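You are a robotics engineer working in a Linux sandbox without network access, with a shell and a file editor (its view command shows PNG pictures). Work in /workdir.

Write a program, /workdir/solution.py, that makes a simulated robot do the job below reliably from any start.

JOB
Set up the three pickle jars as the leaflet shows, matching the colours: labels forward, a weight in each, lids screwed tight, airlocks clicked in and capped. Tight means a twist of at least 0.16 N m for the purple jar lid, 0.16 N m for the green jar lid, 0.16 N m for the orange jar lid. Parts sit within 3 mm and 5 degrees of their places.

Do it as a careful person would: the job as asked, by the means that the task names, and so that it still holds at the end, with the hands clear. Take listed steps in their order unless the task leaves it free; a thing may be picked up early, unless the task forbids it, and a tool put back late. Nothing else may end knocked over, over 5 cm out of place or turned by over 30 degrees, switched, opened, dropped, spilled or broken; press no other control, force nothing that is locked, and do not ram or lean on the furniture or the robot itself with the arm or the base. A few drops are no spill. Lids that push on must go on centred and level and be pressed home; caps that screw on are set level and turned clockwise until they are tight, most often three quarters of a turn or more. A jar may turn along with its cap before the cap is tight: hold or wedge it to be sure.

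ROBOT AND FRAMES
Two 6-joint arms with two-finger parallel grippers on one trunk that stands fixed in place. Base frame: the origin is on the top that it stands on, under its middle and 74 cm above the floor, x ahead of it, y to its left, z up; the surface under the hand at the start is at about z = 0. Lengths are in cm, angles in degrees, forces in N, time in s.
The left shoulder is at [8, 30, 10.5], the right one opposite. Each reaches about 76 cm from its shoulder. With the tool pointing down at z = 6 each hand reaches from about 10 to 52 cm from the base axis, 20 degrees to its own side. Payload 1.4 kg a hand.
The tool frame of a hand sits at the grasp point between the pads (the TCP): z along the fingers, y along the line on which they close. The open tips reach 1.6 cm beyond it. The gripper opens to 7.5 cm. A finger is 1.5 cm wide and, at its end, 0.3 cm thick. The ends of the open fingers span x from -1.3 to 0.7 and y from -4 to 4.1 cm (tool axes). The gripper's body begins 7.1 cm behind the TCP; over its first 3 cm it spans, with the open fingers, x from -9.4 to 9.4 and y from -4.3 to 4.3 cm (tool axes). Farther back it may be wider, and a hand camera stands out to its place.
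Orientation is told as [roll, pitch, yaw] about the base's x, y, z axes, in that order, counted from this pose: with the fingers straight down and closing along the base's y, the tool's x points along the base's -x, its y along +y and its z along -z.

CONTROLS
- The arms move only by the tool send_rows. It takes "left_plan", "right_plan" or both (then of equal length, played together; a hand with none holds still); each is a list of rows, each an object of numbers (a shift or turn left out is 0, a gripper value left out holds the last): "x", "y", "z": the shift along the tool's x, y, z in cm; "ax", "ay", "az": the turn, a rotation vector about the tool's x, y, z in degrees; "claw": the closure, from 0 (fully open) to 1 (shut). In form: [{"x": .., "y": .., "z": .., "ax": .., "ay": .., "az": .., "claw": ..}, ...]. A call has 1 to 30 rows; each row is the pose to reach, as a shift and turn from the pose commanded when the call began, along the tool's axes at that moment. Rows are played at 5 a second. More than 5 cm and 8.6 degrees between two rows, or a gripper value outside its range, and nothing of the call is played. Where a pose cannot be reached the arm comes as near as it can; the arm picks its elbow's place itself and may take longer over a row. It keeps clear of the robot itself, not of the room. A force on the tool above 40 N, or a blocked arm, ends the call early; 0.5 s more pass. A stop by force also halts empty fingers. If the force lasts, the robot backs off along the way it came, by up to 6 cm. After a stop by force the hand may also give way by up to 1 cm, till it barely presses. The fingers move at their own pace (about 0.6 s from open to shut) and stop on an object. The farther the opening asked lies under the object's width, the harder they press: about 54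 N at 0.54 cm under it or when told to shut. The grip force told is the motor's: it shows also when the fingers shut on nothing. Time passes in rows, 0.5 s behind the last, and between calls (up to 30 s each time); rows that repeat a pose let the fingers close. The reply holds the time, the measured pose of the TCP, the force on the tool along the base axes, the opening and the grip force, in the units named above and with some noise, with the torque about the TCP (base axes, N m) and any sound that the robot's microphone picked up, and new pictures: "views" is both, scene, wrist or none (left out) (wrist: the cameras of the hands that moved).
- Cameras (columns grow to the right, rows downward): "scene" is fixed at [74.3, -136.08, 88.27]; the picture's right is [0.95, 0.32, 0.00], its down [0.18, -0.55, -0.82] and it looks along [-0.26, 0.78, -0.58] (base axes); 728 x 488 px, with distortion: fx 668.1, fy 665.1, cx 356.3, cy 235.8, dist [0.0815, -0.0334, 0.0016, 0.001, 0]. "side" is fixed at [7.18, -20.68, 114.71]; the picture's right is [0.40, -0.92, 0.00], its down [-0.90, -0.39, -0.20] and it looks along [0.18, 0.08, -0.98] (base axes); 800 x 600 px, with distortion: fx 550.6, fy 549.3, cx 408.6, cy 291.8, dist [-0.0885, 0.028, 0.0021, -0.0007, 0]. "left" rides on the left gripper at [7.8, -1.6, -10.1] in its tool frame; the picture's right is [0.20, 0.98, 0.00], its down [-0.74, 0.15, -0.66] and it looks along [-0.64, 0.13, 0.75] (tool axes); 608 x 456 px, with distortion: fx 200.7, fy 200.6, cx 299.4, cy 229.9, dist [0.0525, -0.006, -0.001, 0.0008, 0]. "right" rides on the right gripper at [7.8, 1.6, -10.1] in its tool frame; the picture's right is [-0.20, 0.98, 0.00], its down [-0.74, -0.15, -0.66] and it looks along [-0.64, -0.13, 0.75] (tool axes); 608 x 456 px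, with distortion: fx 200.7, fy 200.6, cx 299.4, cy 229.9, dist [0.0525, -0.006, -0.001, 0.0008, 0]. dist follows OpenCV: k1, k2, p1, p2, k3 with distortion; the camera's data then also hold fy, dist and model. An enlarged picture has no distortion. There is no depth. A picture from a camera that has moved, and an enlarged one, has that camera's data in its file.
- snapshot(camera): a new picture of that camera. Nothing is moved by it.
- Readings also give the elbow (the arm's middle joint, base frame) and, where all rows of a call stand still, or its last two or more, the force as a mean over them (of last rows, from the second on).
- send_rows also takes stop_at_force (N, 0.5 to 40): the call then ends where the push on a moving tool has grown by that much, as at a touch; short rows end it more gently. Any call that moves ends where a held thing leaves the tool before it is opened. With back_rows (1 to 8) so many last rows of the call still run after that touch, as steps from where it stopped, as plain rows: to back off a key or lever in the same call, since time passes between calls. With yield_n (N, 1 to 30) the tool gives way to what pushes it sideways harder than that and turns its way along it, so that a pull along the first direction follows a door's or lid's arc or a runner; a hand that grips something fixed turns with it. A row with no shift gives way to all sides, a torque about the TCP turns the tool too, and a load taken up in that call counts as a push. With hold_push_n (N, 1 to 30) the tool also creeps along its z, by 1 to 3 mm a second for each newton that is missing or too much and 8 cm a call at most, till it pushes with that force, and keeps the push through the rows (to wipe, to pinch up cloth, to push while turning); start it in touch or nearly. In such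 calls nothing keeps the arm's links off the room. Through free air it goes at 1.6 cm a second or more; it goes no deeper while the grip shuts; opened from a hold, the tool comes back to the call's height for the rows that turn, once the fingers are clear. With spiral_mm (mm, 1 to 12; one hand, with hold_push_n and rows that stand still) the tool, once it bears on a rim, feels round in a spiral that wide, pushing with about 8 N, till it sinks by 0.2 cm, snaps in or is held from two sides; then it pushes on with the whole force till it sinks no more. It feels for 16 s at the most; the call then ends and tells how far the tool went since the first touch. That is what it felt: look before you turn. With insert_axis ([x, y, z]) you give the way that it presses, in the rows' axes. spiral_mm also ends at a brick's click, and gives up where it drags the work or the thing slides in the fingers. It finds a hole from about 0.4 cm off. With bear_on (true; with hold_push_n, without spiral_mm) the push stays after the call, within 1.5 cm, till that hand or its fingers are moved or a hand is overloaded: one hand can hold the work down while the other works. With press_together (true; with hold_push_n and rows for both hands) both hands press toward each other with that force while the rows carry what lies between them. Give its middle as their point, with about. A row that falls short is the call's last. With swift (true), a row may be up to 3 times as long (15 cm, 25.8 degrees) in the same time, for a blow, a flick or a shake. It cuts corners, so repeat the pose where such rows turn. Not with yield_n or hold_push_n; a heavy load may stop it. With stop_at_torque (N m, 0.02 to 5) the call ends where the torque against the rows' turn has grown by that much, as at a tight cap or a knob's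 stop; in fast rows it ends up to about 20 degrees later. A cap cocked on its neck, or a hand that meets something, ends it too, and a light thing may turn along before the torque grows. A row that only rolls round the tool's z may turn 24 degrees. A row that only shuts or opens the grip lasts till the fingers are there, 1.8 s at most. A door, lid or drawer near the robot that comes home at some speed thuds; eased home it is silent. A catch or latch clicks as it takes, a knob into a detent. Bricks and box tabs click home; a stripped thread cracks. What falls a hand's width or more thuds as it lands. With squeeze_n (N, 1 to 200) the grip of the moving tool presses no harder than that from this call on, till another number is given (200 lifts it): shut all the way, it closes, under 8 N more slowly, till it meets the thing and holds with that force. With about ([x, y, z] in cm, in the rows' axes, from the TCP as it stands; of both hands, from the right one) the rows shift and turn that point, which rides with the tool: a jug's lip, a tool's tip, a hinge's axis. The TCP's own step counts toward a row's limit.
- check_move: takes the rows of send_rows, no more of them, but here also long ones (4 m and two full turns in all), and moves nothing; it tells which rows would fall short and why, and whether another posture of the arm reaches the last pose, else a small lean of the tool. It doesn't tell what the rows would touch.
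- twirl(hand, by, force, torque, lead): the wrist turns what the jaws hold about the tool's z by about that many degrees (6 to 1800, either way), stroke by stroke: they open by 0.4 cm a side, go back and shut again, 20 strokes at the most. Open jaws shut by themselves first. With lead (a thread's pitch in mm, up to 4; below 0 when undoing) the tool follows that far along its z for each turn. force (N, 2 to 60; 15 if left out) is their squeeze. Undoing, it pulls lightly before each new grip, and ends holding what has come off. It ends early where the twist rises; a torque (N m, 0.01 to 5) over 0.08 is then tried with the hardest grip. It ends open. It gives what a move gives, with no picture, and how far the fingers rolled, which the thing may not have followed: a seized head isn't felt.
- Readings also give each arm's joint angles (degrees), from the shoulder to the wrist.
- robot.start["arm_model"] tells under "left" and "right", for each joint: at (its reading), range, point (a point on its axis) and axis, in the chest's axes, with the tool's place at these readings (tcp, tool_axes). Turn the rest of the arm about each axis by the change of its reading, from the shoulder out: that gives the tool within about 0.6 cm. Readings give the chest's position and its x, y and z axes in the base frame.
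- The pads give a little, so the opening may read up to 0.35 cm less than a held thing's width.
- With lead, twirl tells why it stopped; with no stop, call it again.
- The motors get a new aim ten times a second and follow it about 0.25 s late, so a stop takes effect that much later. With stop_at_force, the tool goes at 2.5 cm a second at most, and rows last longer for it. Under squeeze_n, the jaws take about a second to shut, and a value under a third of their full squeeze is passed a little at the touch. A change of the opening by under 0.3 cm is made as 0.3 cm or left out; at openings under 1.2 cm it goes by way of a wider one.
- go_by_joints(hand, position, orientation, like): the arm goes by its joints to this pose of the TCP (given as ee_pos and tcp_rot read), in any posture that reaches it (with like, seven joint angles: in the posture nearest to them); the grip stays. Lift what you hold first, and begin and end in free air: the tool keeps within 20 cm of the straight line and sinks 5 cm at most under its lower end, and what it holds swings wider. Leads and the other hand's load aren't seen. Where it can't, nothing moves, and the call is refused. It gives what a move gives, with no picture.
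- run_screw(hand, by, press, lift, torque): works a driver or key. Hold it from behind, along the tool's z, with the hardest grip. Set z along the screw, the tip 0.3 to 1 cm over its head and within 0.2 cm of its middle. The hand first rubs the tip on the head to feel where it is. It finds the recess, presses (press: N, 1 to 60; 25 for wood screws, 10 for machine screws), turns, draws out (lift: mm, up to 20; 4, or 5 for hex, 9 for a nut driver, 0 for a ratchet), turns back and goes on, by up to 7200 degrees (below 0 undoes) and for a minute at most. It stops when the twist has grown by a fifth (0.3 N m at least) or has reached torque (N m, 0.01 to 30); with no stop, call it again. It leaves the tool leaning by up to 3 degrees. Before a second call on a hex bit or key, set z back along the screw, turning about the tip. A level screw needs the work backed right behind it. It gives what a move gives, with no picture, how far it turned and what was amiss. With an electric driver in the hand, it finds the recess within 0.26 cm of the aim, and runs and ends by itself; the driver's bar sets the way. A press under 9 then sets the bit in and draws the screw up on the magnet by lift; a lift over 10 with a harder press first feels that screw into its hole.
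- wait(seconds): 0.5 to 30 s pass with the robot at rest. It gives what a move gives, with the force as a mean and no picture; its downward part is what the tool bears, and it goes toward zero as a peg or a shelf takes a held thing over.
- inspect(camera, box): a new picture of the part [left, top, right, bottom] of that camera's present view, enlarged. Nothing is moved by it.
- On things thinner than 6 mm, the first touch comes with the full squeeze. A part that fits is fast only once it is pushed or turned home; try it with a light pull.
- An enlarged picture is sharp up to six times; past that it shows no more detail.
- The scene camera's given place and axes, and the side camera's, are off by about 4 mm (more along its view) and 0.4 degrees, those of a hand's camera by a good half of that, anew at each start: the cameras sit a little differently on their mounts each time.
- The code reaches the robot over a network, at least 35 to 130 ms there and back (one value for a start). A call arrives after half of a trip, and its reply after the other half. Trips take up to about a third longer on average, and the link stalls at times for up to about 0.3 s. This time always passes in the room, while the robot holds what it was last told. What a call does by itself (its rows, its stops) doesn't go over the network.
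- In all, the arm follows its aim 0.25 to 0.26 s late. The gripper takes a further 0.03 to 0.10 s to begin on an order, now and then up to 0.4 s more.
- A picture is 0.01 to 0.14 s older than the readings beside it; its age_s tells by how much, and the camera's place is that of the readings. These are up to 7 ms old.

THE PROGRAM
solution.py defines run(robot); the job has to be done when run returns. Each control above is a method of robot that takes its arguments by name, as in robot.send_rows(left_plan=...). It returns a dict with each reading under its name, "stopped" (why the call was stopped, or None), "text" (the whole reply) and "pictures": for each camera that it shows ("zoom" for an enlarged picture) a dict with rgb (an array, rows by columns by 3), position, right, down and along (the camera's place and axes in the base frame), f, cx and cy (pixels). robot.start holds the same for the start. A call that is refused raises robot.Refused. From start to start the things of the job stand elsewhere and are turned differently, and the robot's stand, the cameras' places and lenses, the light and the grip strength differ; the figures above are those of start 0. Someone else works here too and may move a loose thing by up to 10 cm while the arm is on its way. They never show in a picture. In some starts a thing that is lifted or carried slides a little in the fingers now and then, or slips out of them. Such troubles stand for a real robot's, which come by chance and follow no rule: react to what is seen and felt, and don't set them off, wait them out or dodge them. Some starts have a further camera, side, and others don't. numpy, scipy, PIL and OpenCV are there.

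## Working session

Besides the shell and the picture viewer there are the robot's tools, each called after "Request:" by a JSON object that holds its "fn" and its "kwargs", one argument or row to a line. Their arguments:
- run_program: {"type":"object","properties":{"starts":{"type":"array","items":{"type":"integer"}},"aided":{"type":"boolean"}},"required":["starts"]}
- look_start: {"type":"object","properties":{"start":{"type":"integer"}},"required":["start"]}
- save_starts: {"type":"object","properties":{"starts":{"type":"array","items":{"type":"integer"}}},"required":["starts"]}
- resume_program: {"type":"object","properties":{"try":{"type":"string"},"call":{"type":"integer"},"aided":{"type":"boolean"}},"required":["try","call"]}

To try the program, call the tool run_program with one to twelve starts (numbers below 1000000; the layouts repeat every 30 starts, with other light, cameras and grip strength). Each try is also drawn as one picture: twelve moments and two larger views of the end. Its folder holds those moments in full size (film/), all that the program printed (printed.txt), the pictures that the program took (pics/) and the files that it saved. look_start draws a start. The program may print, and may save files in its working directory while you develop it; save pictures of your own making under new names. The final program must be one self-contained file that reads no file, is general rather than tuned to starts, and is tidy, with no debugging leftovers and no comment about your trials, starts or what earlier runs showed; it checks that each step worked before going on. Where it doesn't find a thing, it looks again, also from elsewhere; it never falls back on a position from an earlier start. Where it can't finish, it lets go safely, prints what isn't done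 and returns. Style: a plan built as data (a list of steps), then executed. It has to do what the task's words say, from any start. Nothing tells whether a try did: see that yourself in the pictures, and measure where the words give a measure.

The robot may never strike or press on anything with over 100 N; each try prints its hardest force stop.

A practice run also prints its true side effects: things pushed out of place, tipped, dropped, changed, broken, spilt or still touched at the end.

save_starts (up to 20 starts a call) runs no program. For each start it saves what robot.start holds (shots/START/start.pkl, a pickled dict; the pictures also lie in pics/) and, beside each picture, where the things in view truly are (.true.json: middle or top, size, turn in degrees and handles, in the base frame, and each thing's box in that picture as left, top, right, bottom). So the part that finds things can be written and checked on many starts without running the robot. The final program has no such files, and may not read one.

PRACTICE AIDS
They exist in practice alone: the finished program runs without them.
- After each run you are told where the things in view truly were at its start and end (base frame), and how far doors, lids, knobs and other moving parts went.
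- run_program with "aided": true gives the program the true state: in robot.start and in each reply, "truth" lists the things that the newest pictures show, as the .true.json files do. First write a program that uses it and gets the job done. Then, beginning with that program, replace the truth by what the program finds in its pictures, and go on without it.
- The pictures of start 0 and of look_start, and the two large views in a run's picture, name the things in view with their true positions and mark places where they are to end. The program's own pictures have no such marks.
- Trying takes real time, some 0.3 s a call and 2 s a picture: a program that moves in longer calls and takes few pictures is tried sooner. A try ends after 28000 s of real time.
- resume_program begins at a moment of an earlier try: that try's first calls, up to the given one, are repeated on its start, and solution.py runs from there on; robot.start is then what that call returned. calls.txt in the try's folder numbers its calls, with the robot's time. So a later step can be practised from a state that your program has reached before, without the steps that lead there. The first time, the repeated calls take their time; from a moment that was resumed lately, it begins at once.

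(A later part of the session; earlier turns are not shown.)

```bash
cd /workdir && cat src/a_geometry.py src/b_robot.py
```

```text
"""Set up three pickle jars in their rack: jars, weights, lids, airlocks, caps.

Lengths are in cm and angles in degrees. A pose is a 4 x 4 matrix in the base
frame; most functions also take stacks of poses.
"""
import collections
import contextlib
import functools
import itertools
import math
from dataclasses import dataclass

import cv2
import numpy as np
from scipy.spatial.transform import Rotation

X, Y, Z = np.eye(3)


class Trouble(Exception):
    """A step did not go as it should; the text says how."""


# ---------------------------------------------------------------- geometry

def norm(vector):
    return np.linalg.norm(vector, axis=-1)


def unit(vector):
    return vector / np.maximum(norm(vector), 1e-9)[..., None]


def ramp(value, zero, one):
    return np.clip((value - zero) / (one - zero), 0, 1)


def grid(*axes):
    """All combinations of the axes' values, one to a row."""
    return np.stack(np.meshgrid(*axes, indexing='ij'), -1).reshape(-1, len(axes)).astype(float)


def frame(position=(0, 0, 0), turn=(0, 0, 0)):
    """The pose with this position and rotation vector."""
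    position, turn = np.broadcast_arrays(np.asarray(position, float), np.asarray(turn, float))
    pose = np.zeros(turn.shape[:-1] + (4, 4))
    matrix = Rotation.from_rotvec(np.radians(turn).reshape(-1, 3)).as_matrix()
    pose[..., :3, :3] = matrix.reshape(turn.shape + (3,))
    pose[..., :3, 3] = position
    pose[..., 3, 3] = 1
    return pose


def spin(axis, angle):
    return frame(turn=np.multiply.outer(angle, axis))


def place(pose):
    return pose[..., :3, 3]


def turn_of(pose):
    turn = Rotation.from_matrix(pose[..., :3, :3].reshape(-1, 3, 3)).as_rotvec(degrees=True)
    return turn.reshape(pose.shape[:-2] + (3,))


def between(start, end):
    """Shift and turn from one pose to another, in the first one's axes."""
    step = np.linalg.inv(start) @ end
    return np.concatenate([place(step), turn_of(step)], -1)


def apply(pose, points):
    return points @ np.swapaxes(pose[..., :3, :3], -1, -2) + place(pose)[..., None, :]


def to_local(pose, points):
    return (points - place(pose)) @ pose[:3, :3]


def moved(pose, shift):
    return frame(shift) @ pose


def turned(pose, turn, about):
    """The pose turned by a rotation vector of the base frame about a point."""
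    return frame(about, turn) @ frame(-np.asarray(about)) @ pose


def swung(pose, angles):
    """The pose turned about the vertical through its origin."""
    return turned(pose, np.multiply.outer(angles, Z), place(pose))


def lean(pose):
    """The angle between the pose's z and the vertical."""
    return np.degrees(np.arccos(np.clip(pose[..., 2, 2], -1, 1)))


def righting(pose):
    """The smallest turn that makes the pose's z vertical."""
    return unit(np.cross(pose[..., :3, 2], Z)) * lean(pose)[..., None]


def bearing(vector):
    return np.degrees(np.arctan2(vector[..., 1], vector[..., 0]))


def wrapped(angle):
    return (angle + 180) % 360 - 180


def line(start, end, step=1.5, turn_step=5):
    """Poses along the straight way from start (left out) to end."""
    way = between(start, end)
    count = max(1, math.ceil(max(norm(way[:3]) / step, norm(way[3:]) / turn_step)))
    part = np.arange(1, count + 1)[:, None] / count
    return start @ frame(part * way[:3], part * way[3:])


@dataclass
class Solid:
    """An obstacle: a box whose edges along z are rounded, at most to a cylinder."""
    pose: np.ndarray
    half: np.ndarray
    rounding: float = 0.0

    def at(self, pose):
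        return Solid(pose @ self.pose, self.half, self.rounding)

    def distance(self, points):
        out = np.abs(to_local(self.pose, points)) - self.half
        side = norm(np.maximum(out[..., :2] + self.rounding, 0)) - self.rounding
        return np.hypot(np.maximum(side, 0), np.maximum(out[..., 2], 0))

    def points(self):
        """Points all over its walls."""
        around = np.linspace(0, 2 * np.pi, 16, endpoint=False) + np.pi / 16
        ways = np.c_[np.cos(around), np.sin(around)]
        rim = np.sign(ways) * (self.half[:2] - self.rounding) + self.rounding * ways
        levels = np.linspace(-self.half[2], self.half[2], 2 + int(self.half[2]))
        return apply(self.pose, np.vstack([np.c_[rim, np.full(16, z)] for z in levels]))


def block(half_x, half_y, low, high, rounding=0.0):
    return Solid(frame([0, 0, (low + high) / 2]), np.array([half_x, half_y, (high - low) / 2]), rounding)


def drum(radius, low, high):
    return block(radius, radius, low, high, radius)


def clearance(balls, solids, enough=4.0):
    """The least gap between each set of balls (x, y, z, radius) and the solids."""
    flat = balls.reshape(-1, 4)
    gap = np.full(len(flat), float(enough))
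    low, high = (flat[:, :3] - flat[:, 3:]).T.copy(), (flat[:, :3] + flat[:, 3:]).T.copy()
    for solid in solids:
        middle, size = place(solid.pose), np.abs(solid.pose[:3, :3]) @ solid.half + enough
        near = np.flatnonzero((low[0] < middle[0] + size[0]) & (high[0] > middle[0] - size[0])
                              & (low[1] < middle[1] + size[1]) & (high[1] > middle[1] - size[1])
                              & (low[2] < middle[2] + size[2]))
        if len(near):
            gap[near] = np.minimum(gap[near], solid.distance(flat[near, :3]) - flat[near, 3])
    return gap.reshape(balls.shape[:-1]).min(-1)


# ---------------------------------------------------------------- the robot's build

SHOULDER, UPPER_ARM, FOREARM, WRIST, HAND, TCP_OFFSET, ELBOW_BEND = 2.0, 26.4, 25.22, 7.4, 16.62, 4.4, 13.78
BASES = {'left': np.array([6, 30, 10.5]), 'right': np.array([6, -30, 10.5])}
JOINT_LOW = np.array([-148, -50, ELBOW_BEND + 4, -88, -88, -118])
JOINT_HIGH = np.array([148, 118, 175, 88, 88, 118])
JOINT_GIVE = np.array([0.15, 0.15, 0.2, 4.8, 4.4, 4.4])  # degrees per N m
FULLY_OPEN = 7.5
FINGERS_DOWN = spin(Y, 180)

# Balls (x, y, z, radius) that cover upper arm, forearm and wrist, each in its link's frame.
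LINK_BALLS = [np.array([(0, 0, z, 4.5) for z in (16, 21)] + [(0, 0, UPPER_ARM, 5.5)]),
              np.array([(0, 0, z, 3.8) for z in (6, 11, 16, 21, FOREARM)]),
              np.array([(-4, 0, 3, 3.6), (-6, 0, WRIST, 3.7), (-2, 0, WRIST, 3.6)])]
# The same for the gripper's motor, rails, camera stalk and camera, in the tool frame.
BODY_BALLS = np.array([(-4.4, 0, z, 3.2) for z in (-11, -14, -17)] + [(-8.4, 0, -10.3, 2.0)]
                      + [(x, y, -8.2, 1.1) for x in (-8.9, -6, -3.2, -0.4) for y in (-3.5, -1.2, 1.2, 3.5)]
                      + [(x, 0, -12, 1.0) for x in (0, 2, 4, 6)])
CAMERA_BALLS = {'left': (8.6, -1.7, -11, 1.7), 'right': (8.6, 1.7, -11, 1.7)}
# Cuts through a finger: z, the x of its sloped edge, its thickness. Its straight edge is at x = 0.7.
FINGER_CUTS = np.array([(1.6, -0.75, 0.3), (0.6, -1.7, 0.4), (-0.4, -2.6, 0.55), (-1.4, -3.5, 0.65),
                        (-2.6, -4.6, 1.1), (-3.8, -5.7, 1.6), (-4.8, -7.8, 2.0), (-5.9, -9.8, 2.4),
                        (-7.2, -9.8, 2.4)])


def facing(azimuth, tilt, roll=0):
    """The tool's orientation with level pads and the fingers tilted from straight down toward an azimuth."""
    return spin(Z, azimuth) @ spin(-Y, tilt) @ FINGERS_DOWN @ spin(Z, roll)


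def links(hand, joints):
    """The poses of upper arm, forearm, wrist and tool."""
    q = np.moveaxis(joints, -1, 0)[..., None]
    upper = frame(BASES[hand], q[0] * Z) @ frame(SHOULDER * X, q[1] * Y)
    fore = upper @ frame(UPPER_ARM * Z, (q[2] - ELBOW_BEND) * Y)
    wrist = fore @ frame(FOREARM * Z, (q[3] + ELBOW_BEND) * Y)
    tool = wrist @ frame(WRIST * Z, q[4] * X) @ spin(Z, q[5][..., 0]) @ frame([TCP_OFFSET, 0, HAND])
    return upper, fore, wrist, tool


def forward(hand, joints):
    return links(hand, joints)[-1]


def backward(hand, tool):
    """The joint angles for a tool pose; a pose that is too far gives a straight elbow."""
    centre = place(tool) - tool[..., :3, :3] @ [TCP_OFFSET, 0, HAND] - BASES[hand]
    heading = bearing(centre)
    axes = spin(-Z, heading) @ tool
    side = np.arcsin(np.clip(-axes[..., 1, 2], -1, 1))
    pitch = np.arctan2(axes[..., 0, 2], axes[..., 2, 2]) % (2 * np.pi)
    roll = np.arctan2(axes[..., 1, 0], axes[..., 1, 1])
    out = norm(centre[..., :2]) - SHOULDER - WRIST * np.sin(pitch)
    up = centre[..., 2] - WRIST * np.cos(pitch)
    bend = np.arccos(np.clip((out ** 2 + up ** 2 - UPPER_ARM ** 2 - FOREARM ** 2) / (2 * UPPER_ARM * FOREARM), -1, 1))
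    shoulder = np.arctan2(out, up) - np.arctan2(FOREARM * np.sin(bend), UPPER_ARM + FOREARM * np.cos(bend))
    joints = np.degrees(np.stack([np.radians(heading), shoulder, bend, pitch - shoulder - bend, side, roll], -1))
    return joints + [0, 0, ELBOW_BEND, -ELBOW_BEND, 0, 0]


def strained(hand, joints, force):
    """The pose to command so that the soft joints stay where they are while the fingertips exert a force."""
    tips = place(forward(hand, joints + np.vstack([np.zeros(6), 1e-3 * np.eye(6)])) @ frame(Z))
    levers = (tips[1:] - tips[0]) / math.radians(1e-3) / 100
    return forward(hand, joints + JOINT_GIVE * (levers @ force))


def finger_points(opening):
    """Points on the two fingers, in the tool frame."""
    one = np.array([(x, opening / 2 + y, z) for z, edge, thick in FINGER_CUTS
                    for x, y in ((0.7, 0), (0.7, thick), (edge, 0), (edge, thick), (edge / 2, thick))])
    return one, one * [1, -1, 1]


def hand_balls(hand, opening):
    fingers = np.vstack(finger_points(opening))
    return np.vstack([np.c_[fingers, np.zeros(len(fingers))], BODY_BALLS, CAMERA_BALLS[hand]])


def carried(pose, balls):
    points = apply(pose, balls[:, :3])
    return np.concatenate([points, np.broadcast_to(balls[:, 3:], points.shape[:-1] + (1,))], -1)


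def arm_balls(hand, joints):
    return np.concatenate([carried(*pair) for pair in zip(links(hand, joints), LINK_BALLS)], -2)


# The camera pole, and the arms' pedestals with their plates.
ROBOT_SOLIDS = [drum(4.8, 0, 6), drum(3.2, 0, 90)] + [
    solid.at(frame(base * [1, 1, 0])) for base in BASES.values() for solid in (drum(5.2, 0, 14), block(3.8, 10.2, 0, 1.2))]


def joint_errors(joints, errors):
    """How far the joints truly stand from their readings: an offset each, and a sag under the arm's weight."""
    q = np.radians(np.moveaxis(joints, -1, 0))
    pitch = q[1] + q[2] + q[3]
    hand = np.sin(pitch) * (0.6 + 0.4 * np.cos(q[4]))
    elbow = np.sin(q[1] + q[2] - math.radians(ELBOW_BEND)) + 0.3 * hand
    none = np.zeros_like(pitch)
    loads = np.stack([none, np.sin(q[1]) + 0.6 * elbow - 1, elbow - 1, hand, np.cos(pitch) * np.sin(q[4]),
                      np.sin(pitch) * np.sin(q[5])], -1)
    return errors[..., :6] + errors[..., 6:12] * loads


# The spread of these errors, and of the shift and turn of the hand's camera on its mount.
ERROR_SPREAD = [0.8, 0.8, 1.2, 2.5, 2.5, 2.5] + [0.01, 0.6, 1.0, 1.5, 1.0, 0.5] + [0.25] * 3 + [0.25] * 3
```

```bash
cd /workdir && cat src/c_things.py src/d_vision.py
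```

```text
# ---------------------------------------------------------------- the things

COLOURS = ('purple', 'green', 'orange')
PARTS = ('jar', 'weight', 'lid', 'airlock', 'cap')
ROUND = ('weight', 'lid', 'cap')
POCKETS = (-10.0, 0.0, 10.0)
POCKET_FLOOR, RACK_TOP = 0.8, 2.5


def rings(*cuts):
    """Points on circles (radius, z) about the z axis."""
    around = np.linspace(0, 2 * np.pi, 48, endpoint=False)
    return np.vstack([np.c_[r * np.cos(around), r * np.sin(around), np.full(48, z)] for r, z in cuts])


def slab(xs, ys, zs):
    """Points along the long edges of a box."""
    return grid(np.linspace(*xs, 16), ys, zs)


def rounded_square(half, rounding, zs):
    return np.vstack([rings(*((rounding, z) for z in zs)) + corner
                      for corner in grid((-1, 1), (-1, 1), (0,)) * (half - rounding)])


@dataclass
class Shape:
    """A kind of thing. Its origin is the middle of its foot (an airlock's tip), with z up when it is fitted."""
    solids: list  # what it fills
    pieces: list  # convex pieces whose outlines show in a picture: (points, how the inside looks)
    middle: float = 0.0  # z of its middle
    grip_z: float = 0.0  # z at which the fingers take it
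    grip_width: float = 0.0
    seat: float = 0.0  # z of its origin over the table when it is fitted
    entry: float = 0.0  # how far above its seat it begins to go in
    period: float = 1.0  # the least turn about z after which its outline is the same


BOARD = frame([0, -9.5, 0], [-29, 0, 0])
SHAPES = {
    'jar': Shape([block(2.8, 2.8, 0, 7.2, 0.5), drum(2.55, 7.2, 9.4)],
                 [(rounded_square(2.6, 0.7, (0.3, 6.35)), 'pickles'), (rounded_square(2.8, 0.75, (0, 6.8)), 'glass'),
                  (rings((2.5, 7.6), (2.5, 9.4)), 'glass')], 4.0, 4.8, 5.6, POCKET_FLOOR, 1.7, period=90),
    'weight': Shape([drum(1.9, 0, 0.9), drum(0.8, 0.9, 2.45)],
                    [(rings((1.75, 0), (1.9, 0.15), (1.9, 0.75), (1.75, 0.9)), 'pale'),
                     (rings((0.78, 2.0), (0.8, 2.2), (0.62, 2.45)), 'knob')], 1.0, 2.0, 1.6, 7.2, 3.0),
    'lid': Shape([drum(2.95, 0, 1.8), drum(1.0, 1.8, 2.4)],
                 [(rings((2.94, 0), (2.95, 1.83)), 'paint'), (rings((2.95, 1.83)), 'top'),
                  (rings((0.99, 1.83), (0.97, 2.4)), 'dark')], 1.2, 1.35, 5.8, 8.8, 1.4),
    'airlock': Shape([drum(0.45, 0, 0.9), drum(0.9, 0.9, 1.7), drum(1.5, 1.7, 6.7)],
                     [(rings((0.28, 0), (0.42, 0.35), (0.42, 0.72)), 'paint'), (rings((0.78, 0.9), (0.78, 1.5)), 'paint'),
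                      (rings((0.78, 1.5), (1.48, 2.3), (1.48, 3.1)), 'paint'), (rings((0.8, 3.1), (0.8, 5.4)), 'paint'),
                      (rings((1.48, 4.55), (1.48, 4.7)), 'thin paint'), (rings((1.48, 3.1), (1.48, 6.7)), 'glass')],
                     3.35, 4.2, 2.96, 10.3, 0.9),
    'cap': Shape([drum(1.9, 0, 1.6)],
                 [(rings((1.88, 0), (1.88, 1.5), (1.8, 1.6)), 'pale'), (rings((1.82, 1.58)), 'bright')],
                 0.8, 1.35, 3.76, 15.7, 1.3),
    'rack': Shape([block(15, 4.5, 0, RACK_TOP), block(17.5, 1.3, 0, 0.5)],
                  [(slab((-15, 15), (side * 2.9, side * 4.5), (0, RACK_TOP)), 'wood') for side in (-1, 1)]
                  + [(slab((-14.8, 14.8), (-3, 3), (0, RACK_TOP)), 'wood')]
                  + [(slab((x - 3.08, x + 3.08), (-3.08, 3.08), (RACK_TOP,)), 'hollow') for x in POCKETS],
                  1.2, period=180),
    'stand': Shape([block(9.5, 2.2, 0, 1.8)], [(slab((-9.5, 9.5), (-2.2, 2.2), (0, 1.8)), 'wood')], 0.9, 1.35, 4.4, period=180),
    'leaflet': Shape([Solid(BOARD @ frame([0, 5, 15]), np.array([21, 5, 15.5]))],
                     [(apply(BOARD, slab((-21, 21), (0,), (0, 30.4))), 'bright')], 13.0, period=360),
}


@dataclass(eq=False)
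class Thing:
    kind: str
    colour: str
    pose: np.ndarray
    pocket: str = None  # the colour of the jar that it has been fitted to
    labels: np.ndarray = 0.0  # what the pictures so far have shown of labels on its faces
    turned: float = 0.0  # how far a lid has been screwed on
    clicked: bool = False

    def __str__(self):
        return f'{self.colour or ""} {self.kind}'.strip()

    @property
    def shape(self):
        return SHAPES[self.kind]

    @property
    def middle(self):
        return place(self.pose) + self.shape.middle * self.pose[:3, 2]

    @property
    def loose(self):
        return self.kind in (*PARTS, 'stand') and not self.pocket

    def solids(self, pose=None):
        return [solid.at(self.pose if pose is None else pose) for solid in self.shape.solids]

    def points(self, pose=None):
        return np.vstack([solid.points() for solid in self.solids(pose)])


def solids_of(things):
    return [solid for thing in things for solid in thing.solids()]


# ---------------------------------------------------------------- measuring in pictures

# Each colour's hues (where they begin, are sure, and end) and the saturation at which it is sure.
HUES = {'purple': ((270, 288, 342, 356), 0.42), 'green': ((48, 62, 132, 150), 0.42),
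        'orange': ((12, 20, 31, 38), 0.5), 'wood': ((24, 32, 48, 58), 0.33)}
ON_TOP = ('top', 'dark', 'bright', 'hollow')  # the looks of pieces that show from above only


def saturation(rgb):
    return np.ptp(rgb, axis=-1) / (rgb.max(-1) + 12)


def tint(rgb, colour):
    """How surely (0 to 1) the pixels have this colour."""
    hues, sure = HUES[colour]
    hue = cv2.cvtColor(np.float32(rgb), cv2.COLOR_RGB2HSV)[..., 0] if rgb.size else rgb[..., 0]
    return np.float32(np.interp(hue, hues, (0, 1, 1, 0)) * ramp(saturation(rgb), 0.14, sure))


def edge_likeness(look, colour, inner, outer):
    """How well (0 to 1) the colours inside and outside an edge suit a piece with this look."""
    light = (inner.sum(-1) + 20) / (outer.sum(-1) + 20)
    if look in ('paint', 'pickles', 'wood'):
        colour = 'wood' if look == 'wood' else colour
        return ramp(tint(inner, colour) - tint(outer, colour), 0.12, 0.5)
    if look == 'thin paint':
        return 0.5 * ramp(tint(inner, colour) - tint(outer, colour), 0.1, 0.5)
    if look == 'dark':
        return tint(outer, colour) * ramp(light, 0.87, 0.6)
    if look == 'hollow':
        return 0.5 * tint(outer, 'wood') * ramp(light, 0.92, 0.7)
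    if look == 'glass':
        return 0.6 - 0.5 * tint(inner, colour) * ramp(tint(outer, colour), 0.6, 0.2)
    if look == 'top':
        return tint(inner, colour) * ramp(light, 1.05, 1.2)
    if look == 'bright':
        return ramp(saturation(inner), 0.35, 0.2) * ramp(light, 1.02, 1.15)
    return ramp(saturation(inner), 0.5, 0.35)


def camera_pose(picture):
    u, _, v = np.linalg.svd(np.column_stack([picture['right'], picture['down'], picture['along']]))
    pose = frame(picture['position'])
    pose[:3, :3] = u @ v
    return pose


class View:
    """A picture with its camera's pose and lens, and the convex point sets that hide parts of it."""

    def __init__(self, picture, pose, balance, screens=()):
        self.image = cv2.GaussianBlur(picture['rgb'].astype(np.float32), (0, 0), 0.7) * np.float32(balance)
        self.size = np.array(self.image.shape[1::-1])
        self.focal = np.array([picture['f'], picture.get('fy', picture['f'])])
        self.centre = np.array([picture['cx'], picture['cy']])
        self.lens = picture.get('dist', (0, 0, 0, 0))[:4]
        self.pose = pose
        self.screens = list(screens)

    def depth(self, points):
        return (points - place(self.pose)) @ self.pose[:3, 2]

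    def flat(self, points):
        local = to_local(self.pose, points)
        return local[..., :2] / np.maximum(local[..., 2:], 0.05)

    def pixel(self, points):
        x, y = np.moveaxis(self.flat(points), -1, 0)
        k1, k2, p1, p2 = self.lens
        r2 = np.minimum(x * x + y * y, 4)
        scale = 1 + k1 * r2 + k2 * r2 * r2
        bent = [x * scale + 2 * p1 * x * y + p2 * (r2 + 2 * x * x), y * scale + p1 * (r2 + 2 * y * y) + 2 * p2 * x * y]
        return np.stack(bent, -1) * self.focal + self.centre

    def shows(self, pixels, margin=3):
        return ((pixels >= margin) & (pixels <= self.size - 1 - margin)).all(-1)

    def sample(self, pixels, image=None):
        image = self.image if image is None else image
        where = pixels.astype(np.float32).reshape(len(pixels), -1, 2)
        values = cv2.remap(image, where, None, cv2.INTER_LINEAR, borderMode=cv2.BORDER_REPLICATE)
        return values.reshape(pixels.shape[:-1] + image.shape[2:])

    def hull(self, points):
        """The points that make the outline of a convex set, in order."""
        points = points[self.depth(points) > 0.8]
        if len(points) < 3:
            return points[:0]
        return points[cv2.convexHull(self.flat(points).astype(np.float32), returnPoints=False)[:, 0]]

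    def covers(self, hull, points, margin):
        """Which points appear inside an outline, or within a margin (as an angle in radians) of it."""
        if len(hull) < 3:
            return np.zeros(len(points), bool)
        corners = self.flat(hull)
        outward = unit(np.roll(corners, -1, 0) - corners)[:, ::-1] * [1, -1]
        return (self.flat(points) @ outward.T - (corners * outward).sum(1) < margin).all(1)

    def hides(self, points, margin=0.012):
        hidden = np.zeros(len(points), bool)
        distance = norm(points - place(self.pose))
        for screen in self.screens:
            hidden |= self.covers(self.hull(screen), points, margin) & (distance > norm(screen - place(self.pose)).min())
        return hidden


def outline(view, shape, pose):
    """The outline of a shape: its points in sight, their tangents and pieces, and what share of all they are."""
    hulls = [view.hull(apply(pose, points)) for points, _ in shape.pieces]
    spacing = max(0.06, 2.5 * norm(place(pose) - place(view.pose)) / view.focal[0])
    parts, eye = [np.zeros((0, 7))], to_local(pose, place(view.pose))
    for index, hull in enumerate(hulls):
        if len(hull) < 3 or shape.pieces[index][1] in ON_TOP and eye[2] < shape.pieces[index][0][:, 2].min() + 1:
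            continue
        sides = np.roll(hull, -1, 0) - hull
        ends = np.cumsum(norm(sides))
        along = np.arange(spacing / 2, ends[-1], spacing)
        side = np.searchsorted(ends, along)
        tangents = unit(sides[side])
        points = hull[side] + sides[side] - tangents * (ends[side] - along)[:, None]
        keep = np.ones(len(points), bool)
        for other, (_, look) in enumerate(shape.pieces):
            if other != index and look == shape.pieces[index][1] and look != 'hollow':
                keep &= ~view.covers(hulls[other], points, -0.001)
        parts.append(np.c_[points, tangents, np.full(len(points), index)][keep])
    edges = np.vstack(parts)
    seen = view.shows(view.pixel(edges[:, :3])) & ~view.hides(edges[:, :3])
    return edges[seen, :3], edges[seen, 3:6], edges[seen, 6], seen.sum() / max(len(seen), 1)


def edges_across(view, thing, pixels, outward, pieces, reach):
    """The offsets and scores of the edges that lie on short lines across an outline."""
    steps = np.arange(-reach - 4, reach + 5)
    lines = pixels[:, None] + steps[:, None] * outward[:, None]
    along = outward[:, None, ::-1] * [1.5, -1.5]
    colours = sum(view.sample(lines + k * along) for k in (-1, 0, 1)) / 3
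    slope = norm(colours[:, 2:] - colours[:, :-2]) * 160 / (colours[:, 1:-1].max(-1) + 40)
    before, peak, after = slope[:, 2:-4], slope[:, 3:-3], slope[:, 4:-2]
    inner, outer = (colours[:, 1:-7] + colours[:, 2:-6]) / 2, (colours[:, 6:-2] + colours[:, 7:-1]) / 2
    sharpness = peak - np.minimum(slope[:, :-6], slope[:, 6:])
    scores = ramp(np.minimum(sharpness, 3 * sharpness - peak), 3, 14) * (peak > before) * (peak >= after)
    scores *= view.shows(lines[:, 4:-4])
    for index, (_, look) in enumerate(thing.shape.pieces):
        own = pieces == index
        scores[own] *= edge_likeness(look, thing.colour, inner[own], outer[own])
    offsets = steps[4:-4] + 0.5 * (before - after) / np.minimum(before - 2 * peak + after, -1e-6)
    return np.where(scores > 0, offsets, 0), scores.astype(float)


def consensus(offsets, scores, slopes, amounts, blur, draws=600):
    """Of many changes that put a few outline points on edges, the one that puts the most of them there."""
    count, reach = slopes.shape[1], offsets.shape[1] // 2
    if not scores.any():
        return -amounts
    drawn = np.random.default_rng(0).choice(scores.size, (draws, count + 1), p=scores.ravel() / scores.sum())
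    chosen = slopes[drawn // scores.shape[1]] / blur
    stiffness = np.swapaxes(chosen, 1, 2) @ chosen + np.eye(count)
    pull = np.einsum('dpc,dp->dc', chosen, offsets.ravel()[drawn] / blur) - amounts
    changes = np.vstack([np.zeros(count), np.linalg.solve(stiffness, pull[..., None])[..., 0]])
    steps = np.arange(-reach, reach + 1)
    support = np.minimum(scores @ np.exp(-0.5 * ((steps[:, None] - steps) / blur) ** 2), 1)
    expected = np.rint(changes @ slopes.T).astype(int)
    found = support[np.arange(len(slopes)), np.clip(expected, -reach, reach) + reach] * (np.abs(expected) <= reach)
    return changes[(found.mean(1) - 0.003 * np.square(amounts + changes).sum(1)).argmax()]


@dataclass
class Fit:
    pose: np.ndarray
    quality: float  # the share of the visible outline that lies on a suitable edge
    in_sight: float  # the share of the outline that is visible
    by_piece: list  # the quality of each piece's outline
    amounts: np.ndarray
    covariance: np.ndarray


def fit(view, thing, start, freedom, reaches=(20, 10, 5, 3)):
    """Move a thing from a start pose until its outline lies on the picture's edges.

    The columns of freedom are the shifts and turns (in the start's axes) that are one standard deviation.
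    """
    count = freedom.shape[1]

    def pose_at(amounts):
        step = amounts @ freedom.T
        return start @ frame(step[..., :3], step[..., 3:])

    amounts, weights, stiffness = np.zeros(count), np.zeros(1), np.eye(count)
    for reach in reaches:
        pose = pose_at(amounts)
        points, tangents, pieces, in_sight = outline(view, thing.shape, pose)
        if len(points) < 12:
            return Fit(start, 0.0, 0.0, [0.0] * len(thing.shape.pieces), np.zeros(count), np.eye(count))
        pixels = view.pixel(points)
        outward = unit(view.pixel(points + 0.01 * tangents) - pixels)[:, ::-1] * [1, -1]
        offsets, scores = edges_across(view, thing, pixels, outward, pieces, reach)
        nudged = apply(pose_at(amounts + 1e-3 * np.eye(count)), to_local(pose, points))
        slopes = ((view.pixel(nudged) - pixels) * outward).sum(-1).T / 1e-3
        change = consensus(offsets, scores, slopes, amounts, max(reach / 9, 1.0))
        for blur in np.repeat(np.geomspace(max(reach / 6, 1.5), max(reach / 12, 0.8), 3), 2):
            misses = offsets - (slopes @ change)[:, None]
            pulls = scores * np.exp(-0.5 * (misses / blur) ** 2)
            total = pulls.sum(1)
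            weights = total / (total + 0.05)
            weighted = slopes.T * weights / (4 * blur * blur)
            stiffness = weighted @ slopes + np.eye(count)
            change += np.linalg.solve(stiffness, weighted @ ((pulls * misses).sum(1) / (total + 1e-9)) - amounts - change)
        amounts = amounts + change
    by_piece = [weights[pieces == index].sum() / max((pieces == index).sum(), 1) for index in range(len(thing.shape.pieces))]
    return Fit(pose_at(amounts), weights.mean(), in_sight, by_piece, amounts, np.linalg.inv(stiffness))


def freedom(pose, about, axes, shifts, turns):
    """Freedom for a fit: spreads of shifts along the given axes, and of turns round them at a point."""
    axes, lever = pose[:3, :3].T @ axes, to_local(pose, about)
    turning = axes * turns
    return np.block([[axes * shifts, np.radians(np.cross(lever, turning.T).T)], [np.zeros((3, 3)), turning]])


class Calibration:
    """A Kalman filter over both arms' errors and the rack's place, fed with pictures of the rack."""

    def __init__(self, mounts):
        self.mounts = mounts
        self.state = np.zeros(2 * len(ERROR_SPREAD) + 3)
        self.covariance = np.diag(np.square(2 * ERROR_SPREAD + [1.5, 1.5, 3.0]))

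    def errors(self, hand, state=None):
        first = len(ERROR_SPREAD) * (hand == 'right')
        return (self.state if state is None else state)[..., first:first + len(ERROR_SPREAD)]

    def tool(self, hand, reading, state=None):
        """Where the tool truly is when it reads so."""
        joints = backward(hand, reading)
        return forward(hand, joints + joint_errors(joints, self.errors(hand, state)))

    def joints(self, hand, tool):
        """The joint readings at which the tool truly is there."""
        joints = backward(hand, tool)
        return joints - joint_errors(joints, self.errors(hand))

    def camera(self, hand, reading, state=None):
        errors = self.errors(hand, state)
        return self.tool(hand, reading, state) @ frame(errors[..., 12:15], errors[..., 15:]) @ self.mounts[hand]

    def rack(self, state=None):
        x, y, yaw = np.moveaxis((self.state if state is None else state)[..., -3:], -1, 0)
        return frame(np.stack([x, y, 0 * x], -1), yaw[..., None] * Z)

    def learn(self, hand, reading, view, rack):
        """Take in a picture. Returns the rack's pose as this arm has to aim at it from here, or None."""
        states = self.state + 1e-3 * np.vstack([np.zeros(len(self.state)), np.eye(len(self.state))])
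        seen = np.linalg.inv(self.camera(hand, reading, states)) @ self.rack(states)
        slopes = between(seen[0], seen[1:]).T / 1e-3
        start = view.pose @ seen[0]
        play = freedom(start, place(view.pose), np.eye(3), [0.06] * 3, [0.2] * 3)
        spread = np.linalg.cholesky(slopes @ self.covariance @ slopes.T + play @ play.T)
        pixels = 2.5 * view.focal[0] * math.sqrt(np.square(spread[:3]).sum()) / norm(place(seen[0]))
        found = fit(view, rack, start, spread, search_reaches(pixels))
        if found.quality < 0.45 or found.in_sight < 0.12:
            return None
        gain = self.covariance @ slopes.T @ np.linalg.inv(spread).T
        self.state = self.state + gain @ found.amounts
        self.covariance = self.covariance + gain @ (found.covariance - np.eye(6)) @ gain.T
        return self.camera(hand, reading) @ np.linalg.inv(view.pose) @ found.pose


def search_reaches(pixels):
    """Ever shorter search lines for a fit whose start may be so many pixels off."""
    return [reach for reach in (48, 32, 20, 20, 10, 10) if reach < 1.6 * pixels] + [6, 4, 3]
```

```bash
cd /workdir && cat src/e_finding.py src/f_arm.py
```

```text
# ---------------------------------------------------------------- finding things in pictures

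def stances(kind, tilts=None):
    """The poses in which a thing may rest on the table with its middle over the origin."""
    shape = SHAPES[kind]
    poses = []
    for tilt in tilts or (90 if kind == 'airlock' else 0,):
        yaws = np.arange(0, shape.period if tilt % 180 == 0 else 360, 15.0 if kind in PARTS else 5.0)
        pose = spin(Y, -tilt) @ frame(-shape.middle * Z)
        lowest = min(apply(pose, points)[:, 2].min() for points, _ in shape.pieces)
        poses.append(frame(-lowest * Z, np.outer(yaws, Z)) @ pose)
    return np.concatenate(poses)


@functools.cache
def probes(kind):
    """Points inside the part of a thing that has its colour, and points round that part."""
    shape = SHAPES[kind]
    pieces = [points for points, look in shape.pieces if look == shape.pieces[0][1]]
    inner = np.vstack([points - 0.35 * np.clip(points - points.mean(0), -1, 1) for points in pieces])
    whole = np.vstack(pieces)
    x, y, _ = np.abs(whole).max(0) + 1.0
    if kind == 'leaflet':
        inner = apply(BOARD @ frame([0, 0, 15.2], 90 * X), border(19.5, 13.7))
        outer = apply(BOARD @ frame([0, 0, 15.2], 90 * X), border(23, 17.2))
    elif kind in ('rack', 'stand'):
        outer = border(x, y) + 0.8 * Z
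    else:
        outer = rings(*((x * (1.2 if kind == 'jar' else 1), z) for z in np.quantile(whole[:, 2], (0.2, 0.6))))[::3]
    return np.random.default_rng(0).permutation(inner)[:56], outer


def border(half_x, half_y):
    """Points round a level rectangle."""
    along = np.linspace(-1, 1, 10)
    return np.vstack([grid(along, (-1, 1), (0,)), grid((-1, 1), along, (0,))]) * [half_x, half_y, 0]


def likeness(view, thing):
    """A picture of how much the pixels look like the thing; nothing where they are screened."""
    if thing.kind in ('weight', 'cap', 'leaflet'):
        image = 1.5 * np.log(view.image.min(-1) + 20)
    else:
        image = tint(view.image, thing.colour or 'wood')
    for screen in view.screens:
        hull = view.hull(screen)
        if len(hull) > 2:
            cv2.fillConvexPoly(image, np.clip(view.pixel(hull), -9999, 9999).round().astype(np.int32), np.nan)
    return np.pad(image, 1, constant_values=np.nan)


def contrasts(view, image, kind, poses, step=1):
    """For each pose, by how much more a likeness picture holds inside the thing than round it."""
    def values(points):
        points = apply(poses, points[::step])
        pixels = np.where(view.depth(points)[..., None] > 1, view.pixel(points), -1)
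        x, y = np.moveaxis(np.clip(pixels.round() + 1, 0, view.size + 1).astype(int), -1, 0)
        return np.sort(image[y, x], -1)

    def share(values, part):
        return np.take_along_axis(values, (part * np.isfinite(values).sum(-1, keepdims=True)).astype(int), -1)[..., 0]

    inner, outer = map(values, probes(kind))
    inside = np.mean([share(inner, part) for part in (0.05, 0.15, 0.3, 0.5, 0.7)], 0)
    outside = np.mean([share(outer, part) for part in (0.3, 0.45, 0.6, 0.75, 0.85)], 0)
    in_sight = np.isfinite(inner).mean(-1) * np.isfinite(outer).mean(-1)
    return np.nan_to_num((inside - outside) * ramp(in_sight, 0.1, 1) ** 0.4)


def likely_poses(view, thing, poses, count, apart):
    """Those of the poses that suit the picture best and lie apart."""
    image = likeness(view, thing)
    poses = poses[view.shows(view.pixel(place(poses)), -view.size.max()) & (view.depth(place(poses)) > 1)]
    if len(poses) > 20000:
        poses = poses[np.argsort(-contrasts(view, image, thing.kind, poses, 7))[:10000]]
    scores = contrasts(view, image, thing.kind, poses)
    ends = apply(poses, np.array([[0, 0, 0], [0, 0, 2 * thing.shape.middle], [thing.shape.period / 40, 0, 0]]))
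    chosen = []
    while len(chosen) < count and scores.max(initial=0) > 0.08:
        best = scores.argmax()
        chosen.append(poses[best])
        scores[norm(ends - ends[best]).max(1) < apart] = 0
    return chosen


def spread(poses, spots):
    return moved(poses, spots[:, None]).reshape(-1, 4, 4)


def fit_resting(view, thing, pose, doubt):
    """Fit a thing that rests within about doubt of a pose."""
    middle = place(pose @ frame(thing.shape.middle * Z))
    tilt = 2.5 if thing.kind == 'airlock' else 1.5 if thing.pocket else 0.05
    turn = 0.01 if thing.kind in ROUND else (6 if thing.kind in PARTS else 2.5) * doubt
    far = view.depth(middle) > 40
    leeway = freedom(pose, middle, np.eye(3), [doubt, doubt, 0.05 if far else 0.3], [tilt, tilt, turn])
    return fit(view, thing, pose, leeway, search_reaches(2 * doubt * view.focal[0] / view.depth(middle)))


def best_of(fits):
    return max(filter(None, fits), key=lambda found: found.quality * found.in_sight ** 0.3, default=None)


def locate(view, thing, poses, count, apart):
    """The best fit of a thing that begins at one of the likeliest of these poses, or None."""
    return best_of(fit_resting(view, thing, pose, apart / 2) for pose in likely_poses(view, thing, poses, count, apart))


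def face_colours(view, pose, xs, y, zs):
    """The colours on a patch of a thing's front face, and how clearly (0 to 1) the view shows them."""
    points = apply(pose, grid(xs, (y,), zs))
    pixels = view.pixel(points)
    seen = view.shows(pixels) & ~view.hides(points) & (view.depth(points) > 1)
    square_on = unit(points.mean(0) - place(view.pose)) @ pose[:3, 1]
    return view.sample(pixels[:, None])[seen], ramp(square_on, 0.2, 0.55) * ramp(seen.mean(), 0.3, 0.9)


def jar_labels(view, jar, pose):
    """For each face of a jar, from the front round to the left: above 0 if it looks labelled, below if not."""
    faces = [face_colours(view, pose @ spin(Z, angle), np.linspace(-1.5, 1.5, 9), -2.8, np.linspace(3.7, 5.3, 5))
             for angle in (0, 90, 180, 270)]
    return np.array([clarity and clarity * (1 - 2 * ramp(tint(colours, jar.colour).mean(), 0.1, 0.5))
                     for colours, clarity in faces])


def rack_labels(view, pose):
    """For the rack's front and back and each pocket along it, how much the label there has each colour."""
    labels = np.zeros((2, 3, 3))
    for side, pocket in itertools.product(range(2), range(3)):
        colours, clarity = face_colours(view, pose @ spin(Z, 180 * side), POCKETS[pocket] + np.linspace(-3, 3, 25), -4.5,
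                                        np.linspace(0.6, 1.9, 6))
        labels[side, pocket] = [clarity and clarity * tint(colours, colour).mean() for colour in COLOURS]
    return labels


# ---------------------------------------------------------------- driving an arm

GENTLE = 9.0  # the force at which a careful move stops


def rows_to(start, aims):
    return [dict(zip(('x', 'y', 'z', 'ax', 'ay', 'az'), map(float, row))) for row in between(start, np.array(aims))]


def read_pose(reply, hand):
    pose = frame(reply[f'{hand}_ee_pos'])
    pose[:3, :3] = Rotation.from_euler('xyz', reply[f'{hand}_tcp_rot'], degrees=True).as_matrix()
    return pose @ FINGERS_DOWN


def white_balance(rgb):
    """Channel gains that make the picture's pale parts neutral."""
    pixels = rgb[::3, ::3].reshape(-1, 3) + 1.0
    pixels = pixels[(pixels.max(1) > 60) & (pixels.max(1) < 235)]
    gains = np.ones(3)
    for spread in (0.3, 0.15, 0.08):
        even = pixels * gains
        pale = even[np.ptp(even, axis=1) < spread * even.max(1)]
        if len(pale) > 100:
            gains /= np.median(pale / pale.mean(1, keepdims=True), 0)
    return gains


def zoom_box(view, points, margin=8):
    """The part of a picture, with the picture's proportions, that holds these points."""
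    pixels = np.clip(view.pixel(points), 0, view.size)
    share = np.clip(((np.ptp(pixels, axis=0) + 2 * margin) / view.size).max(), 0.17, 1)
    corner = np.clip((pixels.min(0) + pixels.max(0) - share * view.size) / 2, 0, (1 - share) * view.size)
    return [int(value) for value in (*corner, *(corner + share * view.size))]


class FixedCamera:
    def __init__(self, robot, name):
        self.robot, self.name = robot, name
        self.picture = robot.start['pictures'][name]
        self.balance = white_balance(self.picture['rgb'])
        self.pose = camera_pose(self.picture)

    def look(self, points=None):
        """A view; if points are given, enlarged to their part of the picture."""
        if points is None:
            picture = self.robot.snapshot(camera=self.name)['pictures'][self.name]
        else:
            box = zoom_box(View(self.picture, self.pose, self.balance), points)
            picture = self.robot.inspect(camera=self.name, box=box)['pictures']['zoom']
        return View(picture, self.pose, self.balance)


class Arm:
    """One arm. Its methods take and give true tool poses; its reading is what the motors tell."""

    def __init__(self, robot, hand, calibration):
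        self.robot, self.hand, self.calibration = robot, hand, calibration
        self.take(robot.start)
        self.picture = robot.start['pictures'][hand]
        self.balance = white_balance(self.picture['rgb'])
        calibration.mounts[hand] = np.linalg.inv(self.reading) @ camera_pose(self.picture)
        self.held = None
        self.hold = None  # the held thing's pose in the tool frame
        self.calibrated = False
        self.snaps = 0  # how many have been heard
        self.shunned = []  # tool poses from which something has gone wrong

    def take(self, reply):
        self.reading = read_pose(reply, self.hand)
        self.opening = reply[f'{self.hand}_grip_width']
        self.force = np.array(reply[f'{self.hand}_contact_force'])
        self.gripping = reply[f'{self.hand}_finger_force'] > 3

    @property
    def tool(self):
        return self.calibration.tool(self.hand, self.reading)

    @property
    def joints(self):
        return backward(self.hand, self.reading)

    @property
    def load(self):
        """The pose of the held thing."""
        return self.tool @ self.hold

    def pushing(self, force):
        """Options that keep a push straight down through a call."""
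        return {'hold_push_n': force, 'insert_axis': (-self.reading[2, :3]).tolist()}

    def send(self, rows, **options):
        """Play rows. Returns why they were stopped, or None."""
        reply = self.robot.send_rows(**{f'{self.hand}_plan': rows}, **options)
        self.take(reply)
        self.snaps += 'snap' in reply['text'].partition('heard:')[2].partition('\n')[0]
        return reply['stopped']

    def follow(self, tools, **options):
        """Go through these poses. Returns why the arm stopped short, or None."""
        aims = forward(self.hand, self.calibration.joints(self.hand, tools))
        stopped = None
        while len(aims) and not stopped:
            aims = np.concatenate([line(*pair, 4, 8) for pair in zip([self.reading, *aims], aims)])
            stopped = self.send(rows_to(self.reading, aims[:30]), **options)
            aims = aims[30:]
        return stopped

    def move(self, tool, step=1.0, **options):
        return self.follow(line(self.tool, tool, step), **options)

    def settle(self, tool, tolerance):
        """Go gently to a pose close by, and correct until the readings agree with it."""
        for _ in range(7):
            way, off = between(self.tool, tool), place(tool) - place(self.tool)
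            if norm(off[:2]) < tolerance and abs(off[2]) < max(tolerance, 0.15) and norm(way[3:]) < 1:
                return
            share = max(0.5, 1 - 0.12 / max(norm(off), 0.01))
            self.move(self.tool @ frame(share * way[:3], way[3:]), 0.5, stop_at_force=GENTLE)
            self.check_load()
        if norm(place(tool) - place(self.tool)) > tolerance + 0.3:
            raise Trouble(f'the {self.hand} hand is held back')

    def press(self, force):
        self.send([{}] * 6, **self.pushing(force))

    def bear_down(self, most):
        """Press straight down, ever harder, until there is a snap or the force is most; then ease off."""
        start, joints, snaps = self.reading, self.joints, self.snaps
        aim = start
        for force in np.arange(4, 1.8 * most, 2.5):
            aim, before = strained(self.hand, joints, -force * Z), aim
            if self.send(rows_to(before, [aim] * 3)):
                return
            if self.snaps > snaps or self.force[2] > most:
                break
        self.send(rows_to(aim, line(aim, start, 0.3, 1.0)[-30:]))

    def withdraw(self, way):
        """Move off by a shift, also after a push that has left the arm strained."""
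        goal = moved(self.tool, way)
        if not self.move(goal) and norm(place(self.tool) - place(goal)) > 0.4:
            self.move(goal)

    def set_opening(self, width):
        if abs(self.opening - width) > 0.15:
            self.send([{'claw': float(np.clip(1 - width / FULLY_OPEN, 0, 1))}] * 2)

    def grip(self, thing, squeeze):
        """Shut the fingers. True if they stop at the thing's width."""
        self.send([{'claw': 1.0}] * 5, squeeze_n=squeeze)
        return abs(self.opening - thing.shape.grip_width + 0.1) < 0.4

    @property
    def has_lost_load(self):
        return self.held is not None and self.opening < 0.6 * self.held.shape.grip_width

    def check_load(self):
        if self.has_lost_load:
            raise Trouble(f'the {self.held} has slipped out of the fingers')

    def look(self, points=None):
        """A view from the hand's camera; if points are given, enlarged to their part of the picture."""
        if points is None:
            picture = self.robot.snapshot(camera=self.hand)['pictures'][self.hand]
        else:
            whole = View(self.picture, self.calibration.camera(self.hand, self.reading), self.balance)
            picture = self.robot.inspect(camera=self.hand, box=zoom_box(whole, points))['pictures']['zoom']
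        self.reading = camera_pose(picture) @ np.linalg.inv(self.calibration.mounts[self.hand])
        return View(picture, self.calibration.camera(self.hand, self.reading), self.balance)

    def screens(self):
        """Convex point sets that make up the arm."""
        upper, fore, wrist, _ = links(self.hand, backward(self.hand, self.tool))
        hand = (*finger_points(self.opening), grid((-9.8, 0.5), (-4.4, 4.4), (-7.2, -9.3)), rings((3, -9), (3, -19)) - 4.4 * X)
        return [apply(self.tool, points) for points in hand] + [
            apply(wrist, grid((-9, 3), (-3, 3), (-2, 10))), apply(fore, rings((3.5, -3), (3.5, FOREARM + 3))),
            apply(upper, rings((4, -3), (4, UPPER_ARM + 3))), BASES[self.hand] + rings((5, -10.5), (5, 3))]
```

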